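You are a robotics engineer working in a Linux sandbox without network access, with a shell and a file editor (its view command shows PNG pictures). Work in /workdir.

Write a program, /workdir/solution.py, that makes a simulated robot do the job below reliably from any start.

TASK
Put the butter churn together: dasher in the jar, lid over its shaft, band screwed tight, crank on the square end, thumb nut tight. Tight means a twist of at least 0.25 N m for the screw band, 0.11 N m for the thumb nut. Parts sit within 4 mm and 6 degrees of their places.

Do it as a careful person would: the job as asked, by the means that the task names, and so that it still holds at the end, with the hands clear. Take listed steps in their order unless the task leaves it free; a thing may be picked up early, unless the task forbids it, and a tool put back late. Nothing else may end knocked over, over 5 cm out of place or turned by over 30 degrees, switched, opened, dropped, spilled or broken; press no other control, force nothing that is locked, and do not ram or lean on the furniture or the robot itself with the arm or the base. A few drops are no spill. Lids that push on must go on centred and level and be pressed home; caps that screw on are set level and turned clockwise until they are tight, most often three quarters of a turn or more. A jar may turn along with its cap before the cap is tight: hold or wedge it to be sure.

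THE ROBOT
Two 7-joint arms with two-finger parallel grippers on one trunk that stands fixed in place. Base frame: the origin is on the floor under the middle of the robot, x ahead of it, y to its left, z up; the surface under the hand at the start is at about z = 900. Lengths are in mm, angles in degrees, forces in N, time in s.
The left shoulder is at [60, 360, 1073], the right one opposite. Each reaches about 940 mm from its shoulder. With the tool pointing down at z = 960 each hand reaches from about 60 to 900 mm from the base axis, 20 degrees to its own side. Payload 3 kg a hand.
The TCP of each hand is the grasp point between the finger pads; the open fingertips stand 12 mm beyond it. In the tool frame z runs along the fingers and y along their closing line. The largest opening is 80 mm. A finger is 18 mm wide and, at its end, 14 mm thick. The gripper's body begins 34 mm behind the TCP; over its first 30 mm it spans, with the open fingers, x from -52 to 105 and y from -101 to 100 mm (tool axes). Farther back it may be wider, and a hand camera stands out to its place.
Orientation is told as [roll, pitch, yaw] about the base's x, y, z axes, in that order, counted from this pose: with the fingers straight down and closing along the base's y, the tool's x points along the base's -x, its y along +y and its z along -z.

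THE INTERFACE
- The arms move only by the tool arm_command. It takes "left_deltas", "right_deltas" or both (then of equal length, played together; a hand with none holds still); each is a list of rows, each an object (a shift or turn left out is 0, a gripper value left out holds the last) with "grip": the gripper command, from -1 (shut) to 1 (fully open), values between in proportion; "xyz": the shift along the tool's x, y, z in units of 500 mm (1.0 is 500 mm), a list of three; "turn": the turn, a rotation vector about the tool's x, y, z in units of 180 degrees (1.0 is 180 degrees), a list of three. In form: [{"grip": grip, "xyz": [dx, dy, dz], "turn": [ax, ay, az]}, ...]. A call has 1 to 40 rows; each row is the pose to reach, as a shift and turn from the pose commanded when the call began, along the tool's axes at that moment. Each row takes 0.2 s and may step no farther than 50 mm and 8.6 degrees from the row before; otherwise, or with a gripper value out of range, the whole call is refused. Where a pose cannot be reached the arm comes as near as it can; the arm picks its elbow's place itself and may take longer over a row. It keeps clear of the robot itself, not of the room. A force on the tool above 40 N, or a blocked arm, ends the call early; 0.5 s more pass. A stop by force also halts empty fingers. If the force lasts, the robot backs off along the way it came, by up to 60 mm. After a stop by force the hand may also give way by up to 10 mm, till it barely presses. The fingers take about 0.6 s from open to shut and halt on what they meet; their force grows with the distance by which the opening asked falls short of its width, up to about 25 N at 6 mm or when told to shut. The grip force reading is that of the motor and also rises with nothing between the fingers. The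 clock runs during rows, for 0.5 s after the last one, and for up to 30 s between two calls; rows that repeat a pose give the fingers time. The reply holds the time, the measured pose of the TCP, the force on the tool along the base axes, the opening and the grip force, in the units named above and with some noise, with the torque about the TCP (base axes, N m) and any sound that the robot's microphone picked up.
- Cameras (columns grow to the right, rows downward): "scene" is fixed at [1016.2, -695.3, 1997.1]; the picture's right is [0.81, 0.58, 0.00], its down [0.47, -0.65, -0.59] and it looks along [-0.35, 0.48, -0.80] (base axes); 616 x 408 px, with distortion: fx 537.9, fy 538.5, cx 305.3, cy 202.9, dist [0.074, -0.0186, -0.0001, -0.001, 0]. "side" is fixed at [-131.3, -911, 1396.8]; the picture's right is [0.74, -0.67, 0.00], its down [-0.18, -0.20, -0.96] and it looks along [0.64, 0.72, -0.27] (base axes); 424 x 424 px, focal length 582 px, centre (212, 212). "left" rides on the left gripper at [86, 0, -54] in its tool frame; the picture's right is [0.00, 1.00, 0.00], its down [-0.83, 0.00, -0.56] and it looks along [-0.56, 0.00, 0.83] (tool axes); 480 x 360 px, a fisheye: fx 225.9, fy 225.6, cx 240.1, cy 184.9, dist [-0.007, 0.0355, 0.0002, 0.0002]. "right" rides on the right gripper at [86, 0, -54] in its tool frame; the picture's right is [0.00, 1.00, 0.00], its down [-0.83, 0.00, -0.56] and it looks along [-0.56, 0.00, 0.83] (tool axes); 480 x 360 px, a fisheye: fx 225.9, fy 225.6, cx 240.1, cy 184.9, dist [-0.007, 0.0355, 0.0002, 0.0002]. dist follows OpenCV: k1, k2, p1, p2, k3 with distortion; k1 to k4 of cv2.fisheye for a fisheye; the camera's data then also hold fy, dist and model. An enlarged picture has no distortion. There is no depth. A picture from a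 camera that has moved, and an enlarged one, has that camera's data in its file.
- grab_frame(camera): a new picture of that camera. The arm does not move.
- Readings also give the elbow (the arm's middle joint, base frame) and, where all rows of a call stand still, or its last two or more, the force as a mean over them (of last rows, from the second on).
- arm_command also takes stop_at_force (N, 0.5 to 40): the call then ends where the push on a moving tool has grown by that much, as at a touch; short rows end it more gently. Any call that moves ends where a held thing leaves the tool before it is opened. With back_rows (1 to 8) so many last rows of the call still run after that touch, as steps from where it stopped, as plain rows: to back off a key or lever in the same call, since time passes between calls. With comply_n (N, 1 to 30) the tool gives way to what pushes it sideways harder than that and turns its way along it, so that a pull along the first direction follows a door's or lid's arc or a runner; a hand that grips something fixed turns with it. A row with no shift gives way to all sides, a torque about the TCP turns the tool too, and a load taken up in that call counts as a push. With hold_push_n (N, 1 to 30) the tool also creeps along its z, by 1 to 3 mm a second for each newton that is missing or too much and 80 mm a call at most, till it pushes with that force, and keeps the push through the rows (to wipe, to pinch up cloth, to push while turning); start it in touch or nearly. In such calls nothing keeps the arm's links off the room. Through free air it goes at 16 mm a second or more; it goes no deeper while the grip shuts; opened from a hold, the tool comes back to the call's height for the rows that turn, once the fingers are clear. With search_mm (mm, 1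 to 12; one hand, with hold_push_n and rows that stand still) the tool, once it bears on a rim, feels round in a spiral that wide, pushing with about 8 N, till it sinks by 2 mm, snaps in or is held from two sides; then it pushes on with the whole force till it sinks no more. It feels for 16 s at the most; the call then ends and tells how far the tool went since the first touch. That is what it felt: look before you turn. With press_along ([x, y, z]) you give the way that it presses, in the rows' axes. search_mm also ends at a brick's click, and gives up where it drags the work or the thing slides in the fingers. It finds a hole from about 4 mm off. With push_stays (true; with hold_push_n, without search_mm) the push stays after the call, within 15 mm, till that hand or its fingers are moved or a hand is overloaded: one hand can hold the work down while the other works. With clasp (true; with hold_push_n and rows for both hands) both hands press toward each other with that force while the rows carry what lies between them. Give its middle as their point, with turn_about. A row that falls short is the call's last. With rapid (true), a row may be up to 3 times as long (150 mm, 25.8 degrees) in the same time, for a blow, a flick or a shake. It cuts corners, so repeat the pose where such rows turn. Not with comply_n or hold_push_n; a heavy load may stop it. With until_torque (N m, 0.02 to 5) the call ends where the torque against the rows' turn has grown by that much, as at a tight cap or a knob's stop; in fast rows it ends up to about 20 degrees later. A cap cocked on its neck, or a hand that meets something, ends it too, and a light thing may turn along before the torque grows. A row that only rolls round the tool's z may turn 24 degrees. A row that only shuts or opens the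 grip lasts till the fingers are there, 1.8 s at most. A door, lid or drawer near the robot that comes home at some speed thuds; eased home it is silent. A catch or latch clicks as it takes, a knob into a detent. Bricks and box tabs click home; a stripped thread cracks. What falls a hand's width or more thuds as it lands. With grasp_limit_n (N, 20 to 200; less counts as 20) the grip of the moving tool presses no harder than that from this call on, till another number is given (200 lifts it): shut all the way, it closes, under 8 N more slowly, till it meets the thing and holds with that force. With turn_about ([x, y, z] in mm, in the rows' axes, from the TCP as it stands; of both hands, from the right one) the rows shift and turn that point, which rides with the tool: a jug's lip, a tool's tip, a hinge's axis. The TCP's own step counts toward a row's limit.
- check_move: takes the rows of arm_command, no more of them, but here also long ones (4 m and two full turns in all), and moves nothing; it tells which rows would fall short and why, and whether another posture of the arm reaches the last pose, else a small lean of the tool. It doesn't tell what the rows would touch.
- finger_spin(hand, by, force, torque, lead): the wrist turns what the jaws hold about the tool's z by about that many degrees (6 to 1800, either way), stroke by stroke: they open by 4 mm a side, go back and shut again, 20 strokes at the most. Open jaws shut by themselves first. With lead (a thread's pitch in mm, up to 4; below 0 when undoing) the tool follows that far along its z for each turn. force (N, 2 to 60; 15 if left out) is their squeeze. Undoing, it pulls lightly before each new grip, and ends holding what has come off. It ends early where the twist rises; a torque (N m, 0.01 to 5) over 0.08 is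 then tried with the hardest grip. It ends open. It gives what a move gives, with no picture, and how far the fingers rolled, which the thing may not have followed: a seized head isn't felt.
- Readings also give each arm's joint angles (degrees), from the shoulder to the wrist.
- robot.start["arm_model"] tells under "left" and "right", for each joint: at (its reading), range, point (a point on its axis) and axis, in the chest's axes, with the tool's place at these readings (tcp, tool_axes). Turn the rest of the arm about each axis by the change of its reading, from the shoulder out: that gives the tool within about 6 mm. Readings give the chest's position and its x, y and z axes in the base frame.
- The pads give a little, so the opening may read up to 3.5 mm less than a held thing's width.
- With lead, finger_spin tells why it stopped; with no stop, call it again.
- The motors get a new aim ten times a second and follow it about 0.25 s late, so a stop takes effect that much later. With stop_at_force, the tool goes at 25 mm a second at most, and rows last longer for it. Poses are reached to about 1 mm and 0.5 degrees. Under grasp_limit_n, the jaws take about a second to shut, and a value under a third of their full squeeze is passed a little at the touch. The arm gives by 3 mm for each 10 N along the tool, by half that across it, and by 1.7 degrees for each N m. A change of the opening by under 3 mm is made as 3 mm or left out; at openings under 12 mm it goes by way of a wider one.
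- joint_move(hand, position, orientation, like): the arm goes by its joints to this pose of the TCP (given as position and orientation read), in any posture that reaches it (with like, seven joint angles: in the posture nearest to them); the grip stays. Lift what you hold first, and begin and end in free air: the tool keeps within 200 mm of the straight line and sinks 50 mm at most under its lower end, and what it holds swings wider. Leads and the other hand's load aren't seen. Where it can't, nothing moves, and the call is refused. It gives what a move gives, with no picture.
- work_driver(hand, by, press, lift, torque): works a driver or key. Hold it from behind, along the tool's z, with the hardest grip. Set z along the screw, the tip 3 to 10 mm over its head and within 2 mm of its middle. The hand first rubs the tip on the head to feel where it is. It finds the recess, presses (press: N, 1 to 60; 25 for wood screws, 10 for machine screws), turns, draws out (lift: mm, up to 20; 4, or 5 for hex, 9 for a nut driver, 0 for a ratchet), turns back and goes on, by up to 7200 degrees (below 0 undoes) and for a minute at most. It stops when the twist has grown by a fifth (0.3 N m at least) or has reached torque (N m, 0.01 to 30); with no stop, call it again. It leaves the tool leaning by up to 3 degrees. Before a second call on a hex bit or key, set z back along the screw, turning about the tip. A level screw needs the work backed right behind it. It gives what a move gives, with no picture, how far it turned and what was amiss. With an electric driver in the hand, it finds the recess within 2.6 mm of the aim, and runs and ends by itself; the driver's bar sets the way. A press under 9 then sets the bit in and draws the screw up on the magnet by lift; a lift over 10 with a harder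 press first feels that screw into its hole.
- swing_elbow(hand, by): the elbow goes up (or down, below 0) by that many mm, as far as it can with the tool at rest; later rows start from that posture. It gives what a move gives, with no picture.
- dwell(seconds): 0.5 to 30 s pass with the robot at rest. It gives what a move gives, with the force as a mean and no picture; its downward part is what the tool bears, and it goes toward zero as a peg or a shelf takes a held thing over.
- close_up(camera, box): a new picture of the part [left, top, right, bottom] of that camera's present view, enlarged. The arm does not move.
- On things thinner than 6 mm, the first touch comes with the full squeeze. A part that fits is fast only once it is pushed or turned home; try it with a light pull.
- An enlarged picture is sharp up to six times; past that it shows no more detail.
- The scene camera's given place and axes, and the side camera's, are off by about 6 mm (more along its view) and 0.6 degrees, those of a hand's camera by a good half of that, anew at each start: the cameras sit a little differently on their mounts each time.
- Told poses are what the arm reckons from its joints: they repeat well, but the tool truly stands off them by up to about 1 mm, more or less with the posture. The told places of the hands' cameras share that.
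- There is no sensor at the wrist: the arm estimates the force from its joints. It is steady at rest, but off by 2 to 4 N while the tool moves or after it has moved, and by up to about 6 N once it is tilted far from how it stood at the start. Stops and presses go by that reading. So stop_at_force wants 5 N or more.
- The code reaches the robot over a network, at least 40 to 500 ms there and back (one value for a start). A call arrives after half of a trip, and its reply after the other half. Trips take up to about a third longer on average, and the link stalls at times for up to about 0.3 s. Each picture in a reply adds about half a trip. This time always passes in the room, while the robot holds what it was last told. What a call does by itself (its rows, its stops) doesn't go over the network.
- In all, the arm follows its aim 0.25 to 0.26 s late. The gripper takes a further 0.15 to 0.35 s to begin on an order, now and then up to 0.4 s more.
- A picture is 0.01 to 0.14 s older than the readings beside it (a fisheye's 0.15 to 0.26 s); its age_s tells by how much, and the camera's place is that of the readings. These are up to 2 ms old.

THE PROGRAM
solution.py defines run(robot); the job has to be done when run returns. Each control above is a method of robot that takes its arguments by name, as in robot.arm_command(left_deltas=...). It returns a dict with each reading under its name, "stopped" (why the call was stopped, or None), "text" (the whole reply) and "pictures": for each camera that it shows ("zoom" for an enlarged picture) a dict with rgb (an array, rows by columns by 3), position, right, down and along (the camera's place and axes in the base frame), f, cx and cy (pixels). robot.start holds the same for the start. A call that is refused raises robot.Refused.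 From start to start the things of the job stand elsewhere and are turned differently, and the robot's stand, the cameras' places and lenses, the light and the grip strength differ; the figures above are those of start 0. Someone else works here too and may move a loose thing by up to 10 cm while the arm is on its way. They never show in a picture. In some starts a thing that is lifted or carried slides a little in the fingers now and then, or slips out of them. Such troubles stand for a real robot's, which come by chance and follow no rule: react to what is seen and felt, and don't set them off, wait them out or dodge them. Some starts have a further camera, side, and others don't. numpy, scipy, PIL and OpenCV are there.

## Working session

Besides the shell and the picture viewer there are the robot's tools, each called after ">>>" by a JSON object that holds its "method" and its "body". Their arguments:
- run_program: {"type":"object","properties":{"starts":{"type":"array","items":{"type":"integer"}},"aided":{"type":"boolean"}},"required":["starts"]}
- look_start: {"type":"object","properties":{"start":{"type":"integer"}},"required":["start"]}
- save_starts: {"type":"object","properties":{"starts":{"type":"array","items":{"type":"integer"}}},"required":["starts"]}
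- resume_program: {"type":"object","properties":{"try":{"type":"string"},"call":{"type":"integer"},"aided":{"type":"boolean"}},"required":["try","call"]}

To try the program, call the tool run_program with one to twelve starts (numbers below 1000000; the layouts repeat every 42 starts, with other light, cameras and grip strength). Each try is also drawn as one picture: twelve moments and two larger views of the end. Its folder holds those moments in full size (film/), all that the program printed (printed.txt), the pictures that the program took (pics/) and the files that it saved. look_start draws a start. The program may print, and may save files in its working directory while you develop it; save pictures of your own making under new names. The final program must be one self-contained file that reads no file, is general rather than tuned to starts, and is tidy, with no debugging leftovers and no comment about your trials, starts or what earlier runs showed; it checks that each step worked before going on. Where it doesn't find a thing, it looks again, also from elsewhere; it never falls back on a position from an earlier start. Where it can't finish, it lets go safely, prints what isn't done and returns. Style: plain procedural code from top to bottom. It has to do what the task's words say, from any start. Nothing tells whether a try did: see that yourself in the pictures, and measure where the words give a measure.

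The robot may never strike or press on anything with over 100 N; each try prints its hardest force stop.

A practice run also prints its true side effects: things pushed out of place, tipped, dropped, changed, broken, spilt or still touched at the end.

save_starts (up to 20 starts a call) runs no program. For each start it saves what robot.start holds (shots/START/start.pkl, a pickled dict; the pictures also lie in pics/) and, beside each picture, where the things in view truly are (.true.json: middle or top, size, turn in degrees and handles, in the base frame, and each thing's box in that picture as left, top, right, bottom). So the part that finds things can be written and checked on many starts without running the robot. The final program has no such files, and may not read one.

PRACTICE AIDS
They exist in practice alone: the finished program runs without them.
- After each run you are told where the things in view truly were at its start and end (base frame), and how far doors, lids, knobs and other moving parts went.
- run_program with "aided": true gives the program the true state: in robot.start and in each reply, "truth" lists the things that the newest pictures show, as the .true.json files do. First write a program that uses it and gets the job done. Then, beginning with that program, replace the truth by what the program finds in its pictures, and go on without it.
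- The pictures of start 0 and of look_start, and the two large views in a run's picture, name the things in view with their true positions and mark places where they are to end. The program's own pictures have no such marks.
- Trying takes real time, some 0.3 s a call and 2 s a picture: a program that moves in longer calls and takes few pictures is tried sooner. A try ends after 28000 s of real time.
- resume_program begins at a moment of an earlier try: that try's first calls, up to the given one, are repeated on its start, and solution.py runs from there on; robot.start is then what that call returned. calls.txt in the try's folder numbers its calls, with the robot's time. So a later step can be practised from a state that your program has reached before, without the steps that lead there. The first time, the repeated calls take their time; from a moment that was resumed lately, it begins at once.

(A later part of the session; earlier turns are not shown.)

View /workdir/runs/059_start202/film.png

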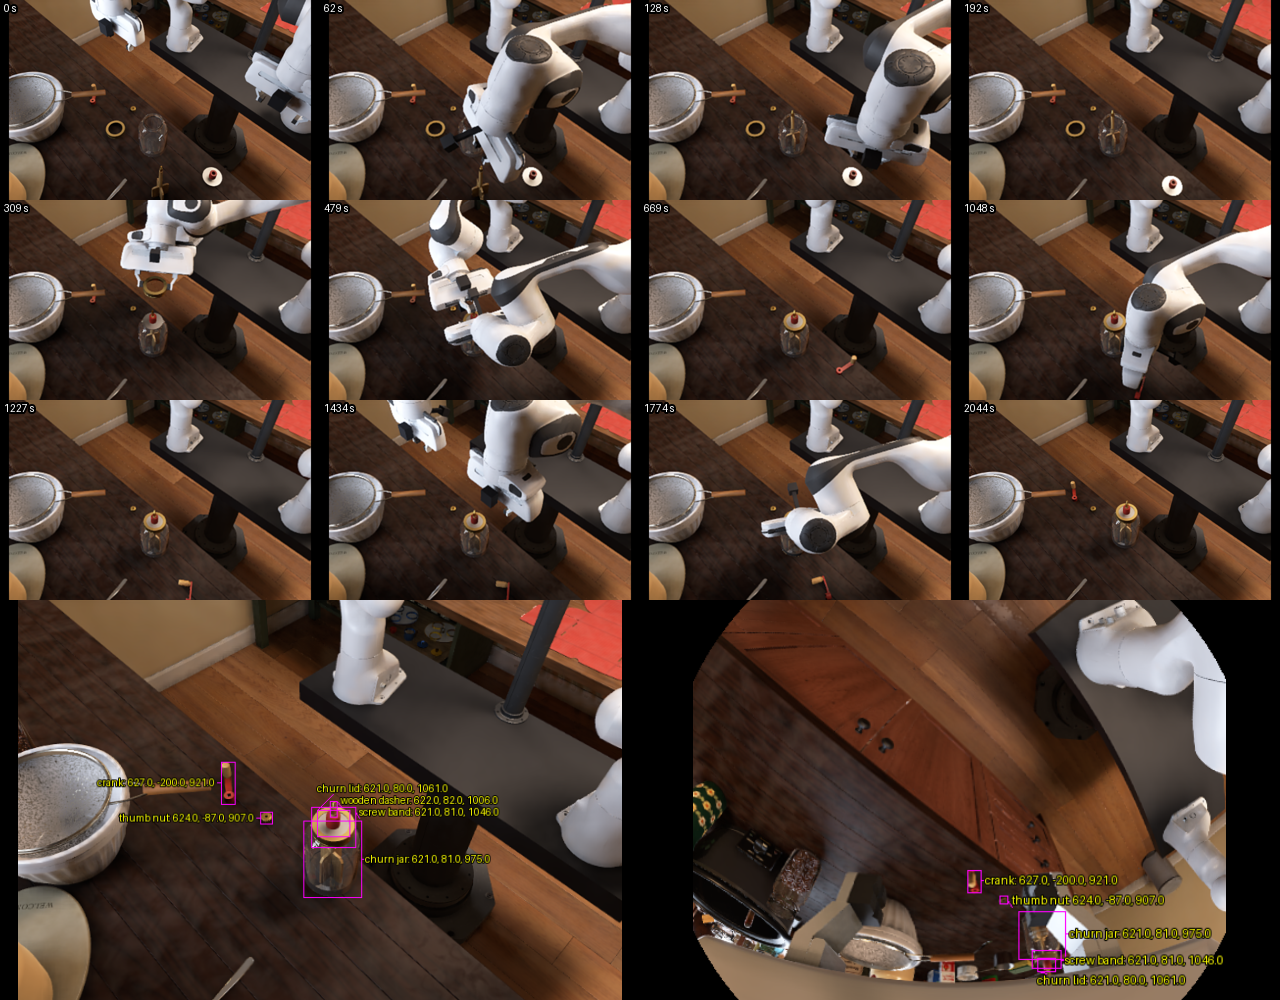

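```bash
cd /workdir/dev; wc -l *.py; cat job.py
```

```text
    69 arm.py
    39 base.py
    54 dbg.py
    48 dev.py
    40 e1.py
    20 e10.py
    40 e11.py
    24 e12.py
    17 e13.py
    16 e14.py
    17 e15.py
    22 e16.py
    29 e17.py
     7 e18.py
    16 e19.py
    47 e2.py
    26 e20.py
    10 e21.py
    14 e22.py
    27 e23.py
    25 e24.py
    27 e25.py
    19 e26.py
    18 e27.py
    11 e28.py
    63 e3.py
    26 e30.py
    11 e31.py
    19 e4.py
    37 e5.py
    24 e6.py
    45 e7.py
    19 e8.py
    26 e9.py
    55 geo.py
    18 head.py
   657 job.py
    15 lay.py
   126 motion.py
   102 motion0.py
   407 plan.py
   184 plan0.py
    16 res.py
   157 scene.py
   150 shapes.py
    13 st.py
    17 sv.py
    17 t1.py
    27 t10.py
    70 t11.py
    72 t12.py
     4 t13.py
    22 t14.py
     5 t15.py
    24 t16.py
    16 t17.py
    19 t18.py
    27 t19.py
    18 t2.py
    20 t20.py
     6 t21.py
    14 t22.py
    22 t23.py
    18 t24.py
    15 t25.py
    10 t26.py
     9 t27.py
    27 t3.py
    20 t30.py
    18 t31.py
    11 t32.py
    22 t33.py
     6 t34.py
    10 t35.py
    16 t36.py
    11 t37.py
    15 t4.py
     9 t40.py
    18 t41.py
    16 t42.py
    12 t43.py
     9 t44.py
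    33 t45.py
     9 t46.py
    12 t47.py
    13 t48.py
    14 t49.py
    12 t5.py
    26 t50.py
    16 t51.py
    19 t52.py
    11 t53.py
    21 t54.py
    16 t55.py
    23 t56.py
    15 t57.py
    20 t58.py
    13 t59.py
    26 t6.py
    12 t60.py
    14 t61.py
    22 t62.py
    20 t7.py
     6 t8.py
    10 t9.py
    42 t_cal.py
   145 vision.py
    46 xp.py
  4140 total


# ---------------------------------------------------------------- finding and measuring the parts

# Where the left hand looks the counter over from, as x, y, yaw and lean; the right hand mirrors it.
SURVEY = [(480, 160, 0, 0), (450, 380, 0, 0), (660, 380, 0, 0), (660, 160, 0, 0),
          (700, 330, -110, -15), (760, 340, -175, -30), (790, 135, -190, -30), (590, 170, -190, -30)]

# The least edge score at which a part counts as found from afar.
FOUND = {'jar': 0.3, 'dasher': 0.42, 'lid': 0.5, 'band': 0.5, 'crank': 0.45, 'nut': 0.4}

# The least support at which a part counts as seen on its seat.
SEATED = {'dasher': 0.42, 'lid': 0.5, 'band': 0.55, 'crank': 0.58, 'nut': 0.42}

# What is looked at to aim a part, in the frame of the part that guides it.
SHAFT = TIP + [('round', 0, 0, 5.05, 148, 172.2, 'ts')]
SIGHTS = {'dasher': SHAPES['jar'], 'lid': SHAFT, 'band': SHAPES['lid'],
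          'crank': TIP + [('round', 0, 0, 5.05, 170, 172.2, 't')], 'nut': TIP[:2] + [('round', 0, 0, 10, 180, 187, 't')]}

# How far that guide may stand off the jar's axis.
PLAY = {'dasher': 4, 'lid': 6, 'band': 4, 'crank': 1, 'nut': 2}

# A part that stops less than this far over its seat has nothing else to rest on.
SLACK = {'dasher': 10, 'lid': 2.8, 'band': 3, 'crank': 4, 'nut': 3}

# How far a part's swing between the pads is searched for. The band is seen along its axis, where a swing hardly shows.
SWING = {'dasher': 30, 'lid': 30, 'band': 2, 'crank': 30, 'nut': 8}

# How else than upright a part can come to rest: its turn about its own axis, and its tilt.
RESTS = {'dasher': [(45, 97)], 'lid': [(0, 127), (0, 180)], 'band': [(0, 90), (0, 180)],
         'crank': [(90, 90), (-90, 90)], 'nut': [(0, 59), (0, 90), (0, 180)]}


class Setback(Exception):
    """A step did not go as meant."""


def go(hand, targets, opening=None, **options):
    if not move(hand, targets, opening, **options):
        raise Setback('the %s hand did not get there (%s)' % (hand, STATE['read']['stopped'] or 'out of reach'))


def creep(hand, target):
    """Move slowly to a tool pose, stopping at a touch. A stop that does not come again was no touch."""
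    for _ in range(3):
        if move(hand, target, step=5, rest=1, stop_at_force=9) or np.linalg.norm(gap(tool(hand), target)[:3]) < 2.5:
            return
    raise Setback('something is in the way of the %s hand' % hand)


def enter(hand, corners, opening=None, **options):
    """Move through corners by which the hand can back out again."""
    for corner in corners:
        go(hand, corner, opening, **options)
        STATE['trails'].setdefault(hand, []).append(corner)


def park(hand):
    """Back out the way the hand came, and bring the arm to its easy posture at the parking place."""
    move(hand, STATE['trails'].pop(hand, [])[::-1] + [PARKED[hand]])
    if abs(reading(hand, 'joint angles') - EASY_POSTURE).max() > 20:
        act('joint_move', hand=hand, position=PARKED[hand][:3].tolist(), orientation=[0.0, 0.0, PARKED[hand][3]], like=EASY_POSTURE)
        STATE['aims'].pop(hand, None)
    STATE['postures'][hand], STATE['yaws'][hand] = reading(hand, 'joint angles'), PARKED[hand][3]


def churn_shape():
    """The round parts of the churn as far as it is put together, in the jar's frame."""
    pieces = {'dasher': SHAFT[:2] + SHAFT[3:], 'crank': SHAPES['crank'][:1]}
    jar = STATE['parts']['jar'][2, 3] if STATE['fitted'] else 0
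    return SHAPES['jar'] + [piece for name in STATE['fitted']
                            for piece in raised_shape(pieces.get(name, SHAPES[name]), STATE['parts'][name][2, 3] - jar)]


def look_over_counter(height):
    """Views of the counter from both hands as they sweep over it at this height."""
    views = []
    for x, y, yaw, lean in SURVEY:
        stances = {hand: np.array([x, s * y, STATE['floor'] + height, s * yaw, lean, 0]) for hand, s in zip(HANDS, (1, -1))}
        move_hands(stances, 40, rest=2)
        for hand in HANDS:
            if not STATE['calibrated'].get(hand):
                STATE['calibrated'][hand] = calibrate(hand) > 0.7
            views.append(hand_view(hand, act('grab_frame', camera=hand)['pictures'][hand]))
            keep(views[-1], hand, 'survey')  # dev
    move_hands(PARKED)
    for hand in HANDS:
        park(hand)
    return views


def survey(lost=None):
    """Find the jar, the loose parts and whatever else stands about. What is not found is looked for again from elsewhere.

    A part that was lost may have fallen over, and is examined closely.
    """
    views = []
    for height in (300, 270):
        views += look_over_counter(height)
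        map_counter(views[-16:])
        before = [np.r_[STATE['parts']['jar'][:2, 3], STATE['floor']]] if STATE['parts'] else []
        found = {name: find(views, name, SHAPES[name]) for name in SEATS if name not in STATE['fitted']}
        found['jar'] = find(views, 'jar', churn_shape(), before)
        missing = [name for name, (_, score) in found.items() if score < FOUND[name]]
        note('survey', *['%s %.0f,%.0f %.2f' % (name, T[0, 3], T[1, 3], score) for name, (T, score) in found.items()])  # dev
        if not set(missing) - {lost}:
            break
    if 'jar' in missing:
        raise Setback('the jar was not found')
    last = STATE['parts'].get(lost, found.get(lost, found['jar'])[0])[:3, 3]
    STATE['parts'] = {name: STATE['parts'][name] for name in STATE['fitted']}
    STATE['parts'].update({name: T for name, (T, _) in found.items() if name not in missing})
    move_churn('jar', found['jar'][0])
    if lost in found:
        places = sorted(covered_places(views, obstacles([lost])), key=lambda place: np.linalg.norm(place - last))
        places.insert(0 if STATE['parts'].pop(lost, None) is not None else 2, middle_of(lost, found[lost][0]))
        examine(lost, places[:4])
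    clutter = clutter_around(STATE['parts'])
    if STATE['fitted']:
        shaded = np.linalg.norm(clutter[:, :2] - STATE['parts']['jar'][:2, 3], axis=1) < 150
        clutter = clutter[~shaded | (cKDTree(STATE['clutter']).query(clutter)[0] < 12)]
    STATE['clutter'] = clutter


def look_at(hand, shape, T, border=10.0):
    return zoom(hand, apply(T, outline(shape, np.array([0.0, 200, 300]), 4)[0]), border)


def behind(view, names):
    """The view, with what these parts hide left out."""
    hoop = [('round', 29.4 * np.cos(a), 29.4 * np.sin(a), 4.7, 0, 16.3, '') for a in np.radians(range(0, 360, 10))]
    solids = dict(SHAPES, band=hoop, crank=SHAPES['crank'] + [('round', 56, 0, 9.5, 5, 43, '')])
    return dict(view, blockers=view['blockers'] + [(solids[name], STATE['parts'][name]) for name in names])


def locate(views, shape, T, reach, turns=0, tilt=0.0):
    """Fit a shape that stands within so many mm and degrees of T. Returns its pose and how well the views bear it out."""
    poses = np.array([nudged(T, np.r_[0, 0, 0, 0, 0, a]) for a in np.arange(-turns, turns + 1, 5)])
    for grain, span in [(2, reach)] * (reach > 6) + [(1, min(reach, 6)), (0.4, 1.6)]:
        poses[:, :3, 3] = T[:3, 3]
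        T = search(views, shape, poses, grid([span, span, 0], grain), grain)[0]
    slender = np.ptp(surface(shape)[:, 0]) < 15
    T, support = fit(views, shape, T, np.array([3, 3, 1, tilt, tilt, 5 * (turns > 0)]), 1.0 if slender else 2.0)
    if len(visible_edges(views[-1], shape, T, 1)[0]) > 40:
        support = min(support, 1.4 * fit(views[-1:], shape, T, np.array([1, 1, 1, 0, 0, 0]))[1])
    return T, support


def find_churn(views):
    """Measure anew where the churn stands. Returns the jar's pose."""
    jar, support = locate(views, churn_shape(), STATE['parts']['jar'], 12)
    note('see', 'churn', jar, support, off('jar', jar))  # dev
    if support < 0.3:
        raise Setback('the churn is not where it was')
    move_churn('jar', jar)
    return jar


def has_heading(name, T):
    """Whether a turn about the upright shows on a part in this pose."""
    return name in ('crank', 'dasher') or 20 < tilt_of(T) < 160


def recognise(views, name, place):
    """Of the ways in which a part can rest near place, the one with the most edges borne out: its pose and support."""
    shape, size, found = SHAPES[name], size_of(name), []
    for rest in [(0, 0)] + RESTS[name]:
        T = laid(name, spin('zy', rest), place)
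        step, grain = min(800 / size, 15), 2 + (size > 50) + (size > 100)
        turns = np.arange(0, 360 if has_heading(name, T) else 1, step)
        for span in (12 + size / 4, 2 * grain):
            T = search(views, shape, [turned(T, middle_of(name, T), a) for a in turns], grid([span, span, 0], grain), grain)[0]
            turns, grain = np.linspace(-step, step, 9) * has_heading(name, T), grain / 2
        found.append(locate(views, shape, T, 2))
    note('rests', name, *[x for T, support in found for x in (T, support)], STATE.get('truth', {}).get(name))  # dev
    return max(found, key=lambda f: (f[1] - 0.45) * sum(len(visible_edges(view, shape, f[0], 1)[0]) for view in views))


def hover(place):
    """Bring the nearer hand high over a place, looking down at it. Returns that hand."""
    hand = min(HANDS, key=lambda hand: np.linalg.norm(place - shoulder(hand)))
    enter(hand, [lifted(hand, np.r_[place, bearing(hand, place), -15, 0][None], STATE['floor'] + CRUISE)[0]], 80, rest=1)
    return hand


def examine(name, places):
    """Look closely at each of these places in turn, until the part is made out clearly; else keep the best likeness."""
    best = 0.48 if name == 'nut' else 0.55
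    for place in places:
        hand, views = hover(place), []
        over = tool(hand)
        for side in (0, 100, -100):
            move(hand, over @ pose([0, side, 0]), rest=1)
            views.append(zoom(hand, place[None], 20 + 0.7 * size_of(name)))
        park(hand)
        note('examine', name, place)  # dev
        T, support = recognise(views, name, place)
        if support > best:
            STATE['parts'][name], best = T, support
        if support > 0.55:
            return


def measure_held():
    """Find how the held part now sits in the fingers; it may have slid down or swung between the pads."""
    hand, name, G = STATE['held']
    check_grip(hand, name, STATE['errand']['grip'][3])
    shape, T, twist, slide = SHAPES[name], tool(hand), name in ('crank', 'dasher'), 9 if name == 'dasher' else 7
    views = [look_at(hand, piece, T @ G, 12) for piece in ([TIP, paddle(True) + paddle(False)] if name == 'dasher' else [shape])]
    up = (T @ G)[:3, 2]
    axes = np.c_[unit(np.cross(T[:3, 1], up)), T[:3, 1], up]
    still = fit(views, shape, T @ G, np.array([0.3, 0.2, 0.3, 0.3, 0.6, 1.5 * twist]), 1.0 + twist, axes=axes)
    swings = [T @ pose([0, 0, 3], spin('y', a)) @ pose([0, 0, -3]) @ G @ pose(R=spin('z', b))
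              for a in range(-30, 31, 2) for b in ((-3, 0, 3) if name == 'crank' else [0]) if abs(a) <= SWING[name]]
    slid = search(views, shape, swings, (grid([1 + 2 * twist, 0, slide], 1) - [0, 0, slide - 1]) @ axes.T, 1)[0]
    slid = fit(views, shape, slid, np.array([0.7, 0.2, 2, 0.5, 2, 4 * twist]), axes=axes)
    note('held', name, *[(gap(T @ G, P).reshape(2, 3) @ axes).ravel().round(1) for P, _ in (still, slid)], still[1], slid[1], off(name, still[0]), off(name, slid[0]))  # dev
    STATE['parts'][name] = (slid if slid[1] > 1.06 * still[1] else still)[0]
    STATE['held'] = (hand, name, inv(T) @ STATE['parts'][name])


# ---------------------------------------------------------------- taking and placing


def check_grip(hand, name, width):
    if not width - 3.5 < reading(hand, 'grip_width') < width + 2:
        raise Setback('the %s is not between the fingers as it should be' % name)


def seize(hand, name, width):
    jaws(hand, 0)
    check_grip(hand, name, width)
    note('grip', name, reading(hand, 'grip_width'), reading(hand, 'grip_force'))  # dev


def take(name, plan):
    """Come down on a part, aiming anew on the way, and grip it."""
    hand, P = plan['hand'], STATE['parts'][name]
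    hold, start = pose_of(plan['hold']), pose_of(plan['start'])
    way_out, turns = np.r_[start[:3, 3] - hold[:3, 3], 0, 0, 0], 10 * has_heading(name, P)
    enter(hand, [lifted(hand, plan['start'][None], STATE['floor'] + CRUISE)[0], start], opening_for(plan['grip'][3]), rest=1)
    views = []
    for share, reach in ((1, 12), (0.35, 3), (0, 2)):
        if share < 1:
            d = gap(STATE['parts'][name], P) * [1, 1, 0, 0, 0, 1]
            hold = turned(hold, STATE['parts'][name][:3, 3], d[5] * (name == 'crank' or tilt_of(P) > 20))
            hold = nudged(hold, d * [1, 1, 0, 0, 0, 0])
            STATE['parts'][name] = nudged(STATE['parts'][name], d)
            creep(hand, nudged(hold, share * way_out))
        views = views[-1:] + [look_at(hand, SHAPES[name], STATE['parts'][name], reach + 8)]
        P, support = locate(views, SHAPES[name], STATE['parts'][name], reach, turns)
        note('see', name, P, support, off(name, P))  # dev
        if support < 0.45:
            raise Setback('the %s is not where it was' % name)
    STATE['trails'][hand][-1] = nudged(hold, way_out)
    STATE['errand'] = dict(plan, hold=hold)
    seize(hand, name, plan['grip'][3])
    G = inv(tool(hand)) @ P
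    G[1, 3] -= apply(G, plan['grip'][:3])[1]
    STATE['held'] = (hand, name, G)


def lower(hand, seat, entry, drift=np.zeros(3)):
    """Feel down to the tool pose seat, slowly where the part enters. Returns the height over seat at which it stops.

    The hand comes down beside seat by drift and takes that up over the last 30 mm.
< truncated lines 377-438 >
...oal = pose(raised(T, seat)[:3, 3], spin('z', twist) @ goal[:3, :3])
    return goal, jar


def check_seat(name, hand, over):
    """See from the tool pose over, and from further back, whether a part sits on its seat, at its height and level."""
    guide, _, height = SEATS[name]
    expected, views = STATE['parts'][name], []
    shape = SHAFT if name == 'dasher' else SHAPES[name]
    for T in (over, look_pose(over)):
        move(hand, T, step=20, rest=1)
        views.append(behind(look_at(hand, shape, expected, 50 if name == 'crank' else 10), STATE['fitted']))
    T, support = locate(views, shape, expected, 4, {'dasher': 45, 'crank': 180}.get(name, 0), 0 if name in ('dasher', 'nut') else 4)
    over_seat = T[2, 3] - STATE['parts'][guide][2, 3] - height
    note('seated', name, T, support, 'over %.1f' % over_seat, off(name, T))  # dev
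    if support < SEATED[name] or over_seat > SLACK[name] or tilt_of(T) > (11 if name == 'crank' else 5):
        raise Setback('the %s does not sit right' % name)
    STATE['fitted'].append(name)
    move_churn(name, T if name == 'crank' else pose(T[:3, 3], spin('z', yaw_of(T))))


def fit_on(name, plan):
    """Bring the held part down onto its seat on the churn and let go.

    The camera is least sure along its line of sight, so further attempts aim a little short or long.
    """
    hand, (_, entry, height) = plan['hand'], SEATS[name]
    for beyond in (0, 1, -1, 2, -2):
        goal, jar = aim_at_seat(name, plan)
        drift = np.clip(goal[:3, 3] - jar[:3, 3], -3, 3) * [1, 1, 0] * (name == 'lid')
        seat = goal @ inv(STATE['held'][2])
        seat = nudged(seat, np.r_[beyond * unit(seat[:3, 0] * [1, 1, 0]) - drift, 0, 0, 0])
        if lower(hand, seat, entry - height, drift) < SLACK[name]:
            break
        go(hand, pose(np.r_[tool(hand)[:2, 3], seat[2, 3] + entry - height + 12], seat[:3, :3]), step=10)
    else:
        raise Setback('the %s does not go down onto its seat' % name)
    STATE['parts'][name] = tool(hand) @ STATE['held'][2]
    let_go(hand, plan['grip'][3])
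    over = raised(tool(hand), 40 if name in ('dasher', 'crank', 'nut') else entry - height + 10)
    STATE['trails'][hand][1:] = [over]
    check_seat(name, hand, over)


def carry(name, plan):
    """Carry the held part to where the plan takes it, and leave it there."""
    hand, high, near = plan['hand'], plan['high'], plan['near']
    go(hand, STATE['trails'][hand][-1], step=30)
    check_grip(hand, name, plan['grip'][3])
    STATE['trails'][hand] = [high]
    go(hand, [high, near], step=30)
    STATE['trails'][hand] = [near]
    if plan['relay']:
        if name == 'dasher':
            measure_held()
        enter(hand, [plan['look']], step=30)
        set_down(hand, plan['goal'] @ inv(STATE['held'][2]))
        STATE['parts'][name] = plan['goal']
    else:
        fit_on(name, plan)
    park(hand)


def put_back():
    """Return the held part to where it was taken from."""
    plan = STATE['errand']
    hand, way = plan['hand'], [plan['high'], plan['start']]
    go(hand, STATE['trails'][hand][::-1] + way[:1], step=30)
    STATE['trails'][hand] = way[:1]
    enter(hand, way[1:], step=30)
    set_down(hand, plan['hold'])


def shift_churn(plan):
    """Stand the churn aside: grip it at the neck and carry it just over the counter."""
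    hand, before, views = plan['hand'], STATE['parts']['jar'], []
    enter(hand, [plan['high'], raised(pose_of(plan['hold']), 70)], 80, rest=1)
    for height in (30, 0):
        views.append(look_at(hand, SHAPES['jar'][:3], before, 20))
        hold = nudged(pose_of(plan['hold']), gap(before, find_churn(views)) * [1, 1, 0, 0, 0, 0])
        creep(hand, raised(hold, height))
    seize(hand, 'churn', plan['width'])
    end = pose(hold[:3, 3] + plan['shift'], hold[:3, :3])
    try:
        go(hand, raised(hold, 10), step=5, rest=1)
        go(hand, raised(end, 10), step=10, rest=1)
        move(hand, end, step=3, rest=1, stop_at_force=18)
        note('lower', gap(end, tool(hand))[:3], reading(hand, 'force'), STATE['read']['stopped'])  # dev
    finally:
        jaws(hand, 80)
        move_churn('jar', nudged(STATE['parts']['jar'], gap(hold, tool(hand)) * [1, 1, 0, 0, 0, 0]))
        STATE['trails'][hand] = [plan['away'], raised(tool(hand), 70)]
    park(hand)
    note('shifted', STATE['parts']['jar']), tell()  # dev


def run_errand(name):
    """Take a loose part and fit it, or stand it where it can better be taken from. If the churn is in the way, shift that."""
    if name not in STATE['parts']:
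        raise Setback('the %s was not found' % name)
    plan = plan_errand(name)
    aside = (not plan or take_cost(name) > 70) and plan_making_room(name, plan['cost'] if plan else np.inf)
    if aside:
        note('PLAN shift', aside['hand'], round(aside['cost']), aside['shift'].round(), aside['hold'].round(), aside['take'], aside['dbg'])  # dev
        return shift_churn(aside)
    plan = plan or plan_closely(name)
    if not plan:
        raise Setback('there is no clear way to take the %s' % name)
    note('PLAN', name, plan['hand'], 'relay' * plan['relay'], round(plan['cost']), plan['hold'][:5].round(), plan['seat'][:5].round(), np.round(plan['dbg']))  # dev
    STATE['failed'].append(plan['hold'])
    fallen = tilt_of(STATE['parts'][name]) > 20
    fallen |= bool(STATE.get('want'))  # dev
    take(name, plan)
    carry(name, plan)
    STATE['failed'].pop()
    if fallen:
        examine(name, [middle_of(name, STATE['parts'].pop(name))])


# ---------------------------------------------------------------- screwing tight


def stroke(name, arc, yaw, span, push=0):
    """Grip the band or the nut at this yaw, turn it clockwise, let go and swing back.

    During the turn the hand aims push mm too low, and so presses lightly on the thread. Returns the twist at the end of
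    the turn, reckoned in two ways: from the torque reading, and from how far the arm gave.
    """
    hand, width, first = arc['hand'], GRIPS[name][0][3], stroke_pose(name, yaw, arc['lean'])
    STATE['trails'][hand][-1] = raised(first, 70)
    go(hand, first, step=10)
    seize(hand, name, width)
    centre = STATE['parts'][name][:3, 3]
    rows = [turned(first, centre, -a, -push) for a in np.linspace(0, span, max(int(span / 7.9) + 2, 9))]
    whole = send({hand: rows + [raised(rows[-1], push)] * (push > 0)})
    twist, lag = reading(hand, 'moment')[2], span - gap(tool(hand), first)[5]
    note('stroke', round(span), whole, gap(first, tool(hand))[[0, 1, 2, 5]], reading(hand, 'force'), twist, rel(name), reading(hand, 'grip_width'), reading(HANDS[hand == 'left'], 'force'))  # dev
    jaws(hand, min(80, width + 13))
    twist -= reading(hand, 'moment')[2]
    note('open', reading(hand, 'moment')[2], twist)  # dev
    done = gap(tool(hand), first)[5]
    if not send({hand: [turned(first, centre, -a) for a in np.linspace(done, 0, int(abs(done) / 7.9) + 2)] + [first]}) or not whole:
        raise Setback('something is in the way of the %s hand' % hand)
    return twist, lag / 1.7


def follow_churn(hand, name, *earlier):
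    """Measure the band or the nut anew, as the churn creeps while it is worked on. Returns the view."""
    framed, border = (SHAPES['band'] + raised_shape(TIP, -131), 10) if name == 'band' else (SHAPES['nut'], 60)
    view = look_at(hand, framed, STATE['parts'][name], border)
    views = [behind(v, ['lid', 'dasher'] * (name == 'band')) for v in earlier + (view,)]
    T, support = locate(views, SHAPES[name], STATE['parts'][name], 12 if name == 'band' else 5)
    note('follow', name, T, support)  # dev
    if support < 0.4:
        raise Setback('the %s is not where it was' % name)
    move_churn(name, T)
    return view


def square_turn(hand):
    """By how many degrees the dasher's square end has turned clockwise since the last look."""
    view, before = follow_churn(hand, 'band'), STATE['parts']['dasher']
    yaw = yaw_of(locate([view], SIGHTS['crank'], before, 2, 45)[0])
    STATE['parts']['dasher'] = pose(before[:3, 3], spin('z', yaw))
    note('pointer', STATE['parts']['dasher'], off('dasher', STATE['parts']['dasher']))  # dev
    return wrapped(yaw_of(before) - yaw, 30, 90)


def crank_turn(hand):
    """By how many degrees the crank has turned clockwise since the last look. The hand rises, so as not to hide it."""
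    before, low = yaw_of(STATE['parts']['crank']), look_at(hand, SHAPES['nut'], STATE['parts']['nut'])
    move(hand, raised(commanded(hand), 70), step=25, rest=1)
    view = behind(follow_churn(hand, 'nut', low), ['nut'])
    STATE['parts']['crank'], support = locate([view], SHAPES['crank'], STATE['parts']['crank'], 1, 180, 3)
    note('pointer', STATE['parts']['crank'], support, off('crank', STATE['parts']['crank']))  # dev
    if support < 0.5:
        raise Setback('the crank is not where it was')
    return wrapped(before - yaw_of(STATE['parts']['crank']), 150)


def come_to_turn(name):
    """Bring one hand down around the band or the nut. Returns its arc and the hold for the other hand."""
    pair = plan_turning(name)
    if not pair:
        raise Setback('there is no room to turn the %s' % name)
    arc, hand = pair[0], pair[0]['hand']
    STATE['failed'].append(pair[1]['hold'])
    note('PLAN turn', name, arc['hand'], arc['lean'], arc['yaw'], arc['span'], pair[1]['azimuth'], pair[1]['lean'], pair[1]['lead'])  # dev
    enter(hand, [arc['high'], raised(stroke_pose(name, arc['yaw'], arc['lean']), 70)], opening_for(GRIPS[name][0][3]))
    for height in (25, 0):
        follow_churn(hand, name)
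        creep(hand, raised(stroke_pose(name, arc['yaw'], arc['lean']), height))
    return pair


def tighten_band():
    """Run the band down until the jar turns along, and tighten it while the other hand wedges the jar.

    The dasher stands in the jar: its square end shows when the jar turns, and a push on its tip holds the jar down.
    """
    arc, hold = come_to_turn('band')
    hand, helper, yaw = arc['hand'], hold['hand'], hold['azimuth'] + hold['lead']
    square_turn(hand)
    turns = [0]
    while min(turns[-2:]) < 15 or STATE['parts']['band'][2, 3] > STATE['parts']['lid'][2, 3] - 6:
        if len(turns) * arc['span'] > 1200:
            raise Setback('the band does not run down')
        stroke('band', arc, arc['yaw'], arc['span'], 2.5)
        turns.append(square_turn(hand))
    go(hand, stroke_pose('band', yaw, arc['lean']))
    over = raised(hold_pose('band', hold['azimuth'], hold['lean']), 5)
    enter(helper, [hold['high'], over @ pose([0, 0, -85]), over], 0)
    twists = []
    while sum(twist > 0.35 for twist in twists) < 2:
        if len(twists) == 10:
            raise Setback('the band does not get tight')
        if not twists or reading(helper, 'force')[2] < 22:
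            send({helper: [commanded(helper)] * 10}, push_stays=True, hold_push_n=30, press_along=(-tool(helper)[2, :3]).tolist())
            note('press', gap(over, tool(helper))[:3], reading(helper, 'force'))  # dev
        twists.append(np.mean(stroke('band', arc, yaw, SHORT_STROKE['band'])))
    park(helper)
    square_turn(hand)
    STATE['tight'].append('band')
    park(hand)


def tighten_nut():
    """Run the nut down until the crank turns along, bring the knob round to the other hand, and tighten while that holds it."""
    arc, hold = come_to_turn('nut')
    hand, helper = arc['hand'], hold['hand']
    crank_turn(hand)
    span, down = arc['span'], False
    for _ in range(4000 // span):
        stroke('nut', arc, arc['yaw'], span, 2.5)
        turn = crank_turn(hand)
        down |= turn > 0.4 * span
        to_go = wrapped(yaw_of(STATE['parts']['crank']) - hold['azimuth'], 170)
        if down and to_go < 10:
            break
        span = min(arc['span'], to_go + span * (turn < 5)) if down else span
    else:
        raise Setback('the nut does not run down')
    yaw = hold['azimuth'] + hold['lead']
    go(hand, [raised(stroke_pose('nut', yaw, arc['lean']), height) for height in (70, 0)], step=10)
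    knob = hold_pose('nut', hold['azimuth'], hold['lean'])
    enter(helper, [hold['high'], knob @ pose([0, 0, -85])], 48)
    creep(helper, knob)
    twists = []
    while sum(twist > 0.17 for twist in twists[2:]) < 2:
        if len(twists) == 20:
            raise Setback('the nut does not get tight')
        go(helper, knob, 21)
        twists.append(stroke('nut', arc, yaw, 11 if len(twists) > 3 and len(twists) % 3 else SHORT_STROKE['nut'])[0])
    jaws(helper, 48)
    park(helper)
    crank_turn(hand)
    STATE['tight'].append('nut')
    park(hand)


# ---------------------------------------------------------------- the job


def withdraw():
    """Put back what is held, let go, and take both hands away."""
    if STATE['held'] and jaws(STATE['held'][0], 0) > 2:
        put_back()
    STATE['held'] = None
    for hand in HANDS:
        jaws(hand, min(80, reading(hand, 'grip_width') + 20))
    for hand in sorted(HANDS, key=lambda hand: tool(hand)[2, 2], reverse=True):
        park(hand)


def recover(name):
    """After a setback with this part, look the counter over again. If the part is not there, see whether it is on its seat."""
    withdraw()
    tell()  # dev
    survey(name)
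    if name not in STATE['parts']:
        guide, _, height = SEATS[name]
        STATE['parts'][name] = raised(STATE['parts'][guide], height)
        hand = hover(STATE['parts']['jar'][:3, 3])
        check_seat(name, hand, tool(hand))
        park(hand)


def attempt(step, *arguments):
    """Run a step and tell whether it went through."""
    try:
        step(*arguments)
    except (Setback, STATE['robot'].Refused, ValueError, IndexError) as why:
        note('SETBACK', why, '' if isinstance(why, Setback) else __import__('traceback').format_exc())  # dev
        print('Setback: %s.' % why)
        return False
    checkpoint('%s_%s' % (step.__name__, ''.join(arguments)))  # dev
    return True


def steps_left():
    steps = [(name, kind) for name in SEATS for kind in ['fitted'] + ['tight'] * (name in ('band', 'nut'))]
    return [(name, kind) for name, kind in steps if name not in STATE[kind]]


def assemble(fine):
    """Go through the steps in their order, looking again after each setback."""
    setbacks = 0
    for _ in range(40):
        if not steps_left() or setbacks == 8:
            break
        name, kind = steps_left()[0]
        if not fine:
            fine = attempt(recover, name)
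        elif kind == 'fitted':
            fine = attempt(run_errand, name)
        else:
            fine = attempt(tighten_band if name == 'band' else tighten_nut)
        setbacks += not fine
    for _ in range(3):
        fine = fine or attempt(withdraw)
    tell()  # dev


def run(robot):
    begin(robot)
    assemble(attempt(survey))
    for name, kind in steps_left():
        print('Not done: the %s is not %s.' % (name, kind))
    if not steps_left():
        print('The churn is put together; the band and the nut are tight.')
```

```bash
cd /workdir/dev; sed -n 268,345p job.py
```

```text
    height = np.inf
    for _ in range(4):
        heights = [tool(hand)[2, 3] - seat[2, 3]]
        while heights[-1] > -4:
            heights.append(heights[-1] - (5 if 12 < heights[-1] < entry - 28 else 1.6))
        rows = [nudged(seat, np.r_[drift * np.clip((z - 8) / 22, 0, 1) + [0, 0, z], 0, 0, 0]) for z in heights[1:]]
        move(hand, rows, step=5.5, stop_at_force=6)
        before, height = height, tool(hand)[2, 3] - seat[2, 3]
        note('lower', round(height, 1), reading(hand, 'force'), reading(hand, 'grip_width'))  # dev
        if reading(hand, 'grip_width') < 2:
            raise Setback('the part slipped out of the fingers')
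        if height < 2 or height > before - 1:
            break
    return height


def let_go(hand, width):
    jaws(hand, opening_for(width))
    STATE['held'] = None


def set_down(hand, seat):
    """Feel the held part down onto the counter and let go. It may hang lower in the fingers than it was gripped."""
    go(hand, raised(seat, 45 if STATE['held'][1] == 'dasher' else 22), step=15)
    lower(hand, seat, 0)
    let_go(hand, STATE['errand']['grip'][3])
    go(hand, raised(tool(hand), 22), step=15)


def aim_at_seat(name, plan):
    """Look at the held part and its guide from two sides and from straight above.

    Returns the part's pose on its seat and where the jar stands.
    """
    hand, (guide, entry, seat) = plan['hand'], SEATS[name]
    views, goal = [], plan['goal']
    for back, side, height in [(45, 40, entry + 30), (45, -40, entry + 30), (0, 0, entry + 10)] + [(0, 0, 20)] * (name == 'band'):
        target = goal @ inv(STATE['held'][2])
        aside = side * target[:3, 1] - back * unit(target[:3, 0] * [1, 1, 0])
        target = nudged(target, np.r_[aside + [0, 0, height - seat], 0, 0, 0])
        go(hand, pose_of(lifted(hand, stance_of(hand, target[None]), 0, 795)[0]) if side else target, step=20, rest=1)
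        STATE['trails'][hand][1:] = [raised(tool(hand), max(entry + 10 - height, 0))]
        if side >= 0:
            measure_held()
        STATE['parts'][name] = tool(hand) @ STATE['held'][2]
        border = 6 if not side else 36 if name == 'lid' else 20
        views.append(behind(look_at(hand, SIGHTS[name], STATE['parts'][guide], border), [name]))
        if side < 0:
            jar = find_churn(views)
        if side <= 0:
            turns = 45 * (name in ('lid', 'crank')) if side else 5 * (name == 'crank')
            T, support = locate(views, SIGHTS[name], STATE['parts'][guide], PLAY[name] if side else 1, turns)
            if name == 'nut':
                T = search(views, TIP[:2], T, grid([1.3, 1.3, 0.7], 0.3), 0.3)[0]
                T, support = fit(views, TIP[:2], T, np.array([1, 1, 0.5, 0, 0, 0]), 0.5, step=0.4)
            note('see', guide, T, support, off(guide, T))  # dev
            if support < 0.45:
                raise Setback('the %s is not where it was' % guide)
            move_churn(guide, T)
            twist = wrapped(yaw_of(T) - yaw_of(goal), 0, 90) if name == 'crank' else 0
            goal = pose(raised(T, seat)[:3, 3], spin('z', twist) @ goal[:3, :3])
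    return goal, jar


def check_seat(name, hand, over):
    """See from the tool pose over, and from further back, whether a part sits on its seat, at its height and level."""
    guide, _, height = SEATS[name]
    expected, views = STATE['parts'][name], []
    shape = SHAFT if name == 'dasher' else SHAPES[name]
    for T in (over, look_pose(over)):
        move(hand, T, step=20, rest=1)
        views.append(behind(look_at(hand, shape, expected, 50 if name == 'crank' else 10), STATE['fitted']))
    T, support = locate(views, shape, expected, 4, {'dasher': 45, 'crank': 180}.get(name, 0), 0 if name in ('dasher', 'nut') else 4)
    over_seat = T[2, 3] - STATE['parts'][guide][2, 3] - height
    note('seated', name, T, support, 'over %.1f' % over_seat, off(name, T))  # dev
    if support < SEATED[name] or over_seat > SLACK[name] or tilt_of(T) > (11 if name == 'crank' else 5):
        raise Setback('the %s does not sit right' % name)
    STATE['fitted'].append(name)
```

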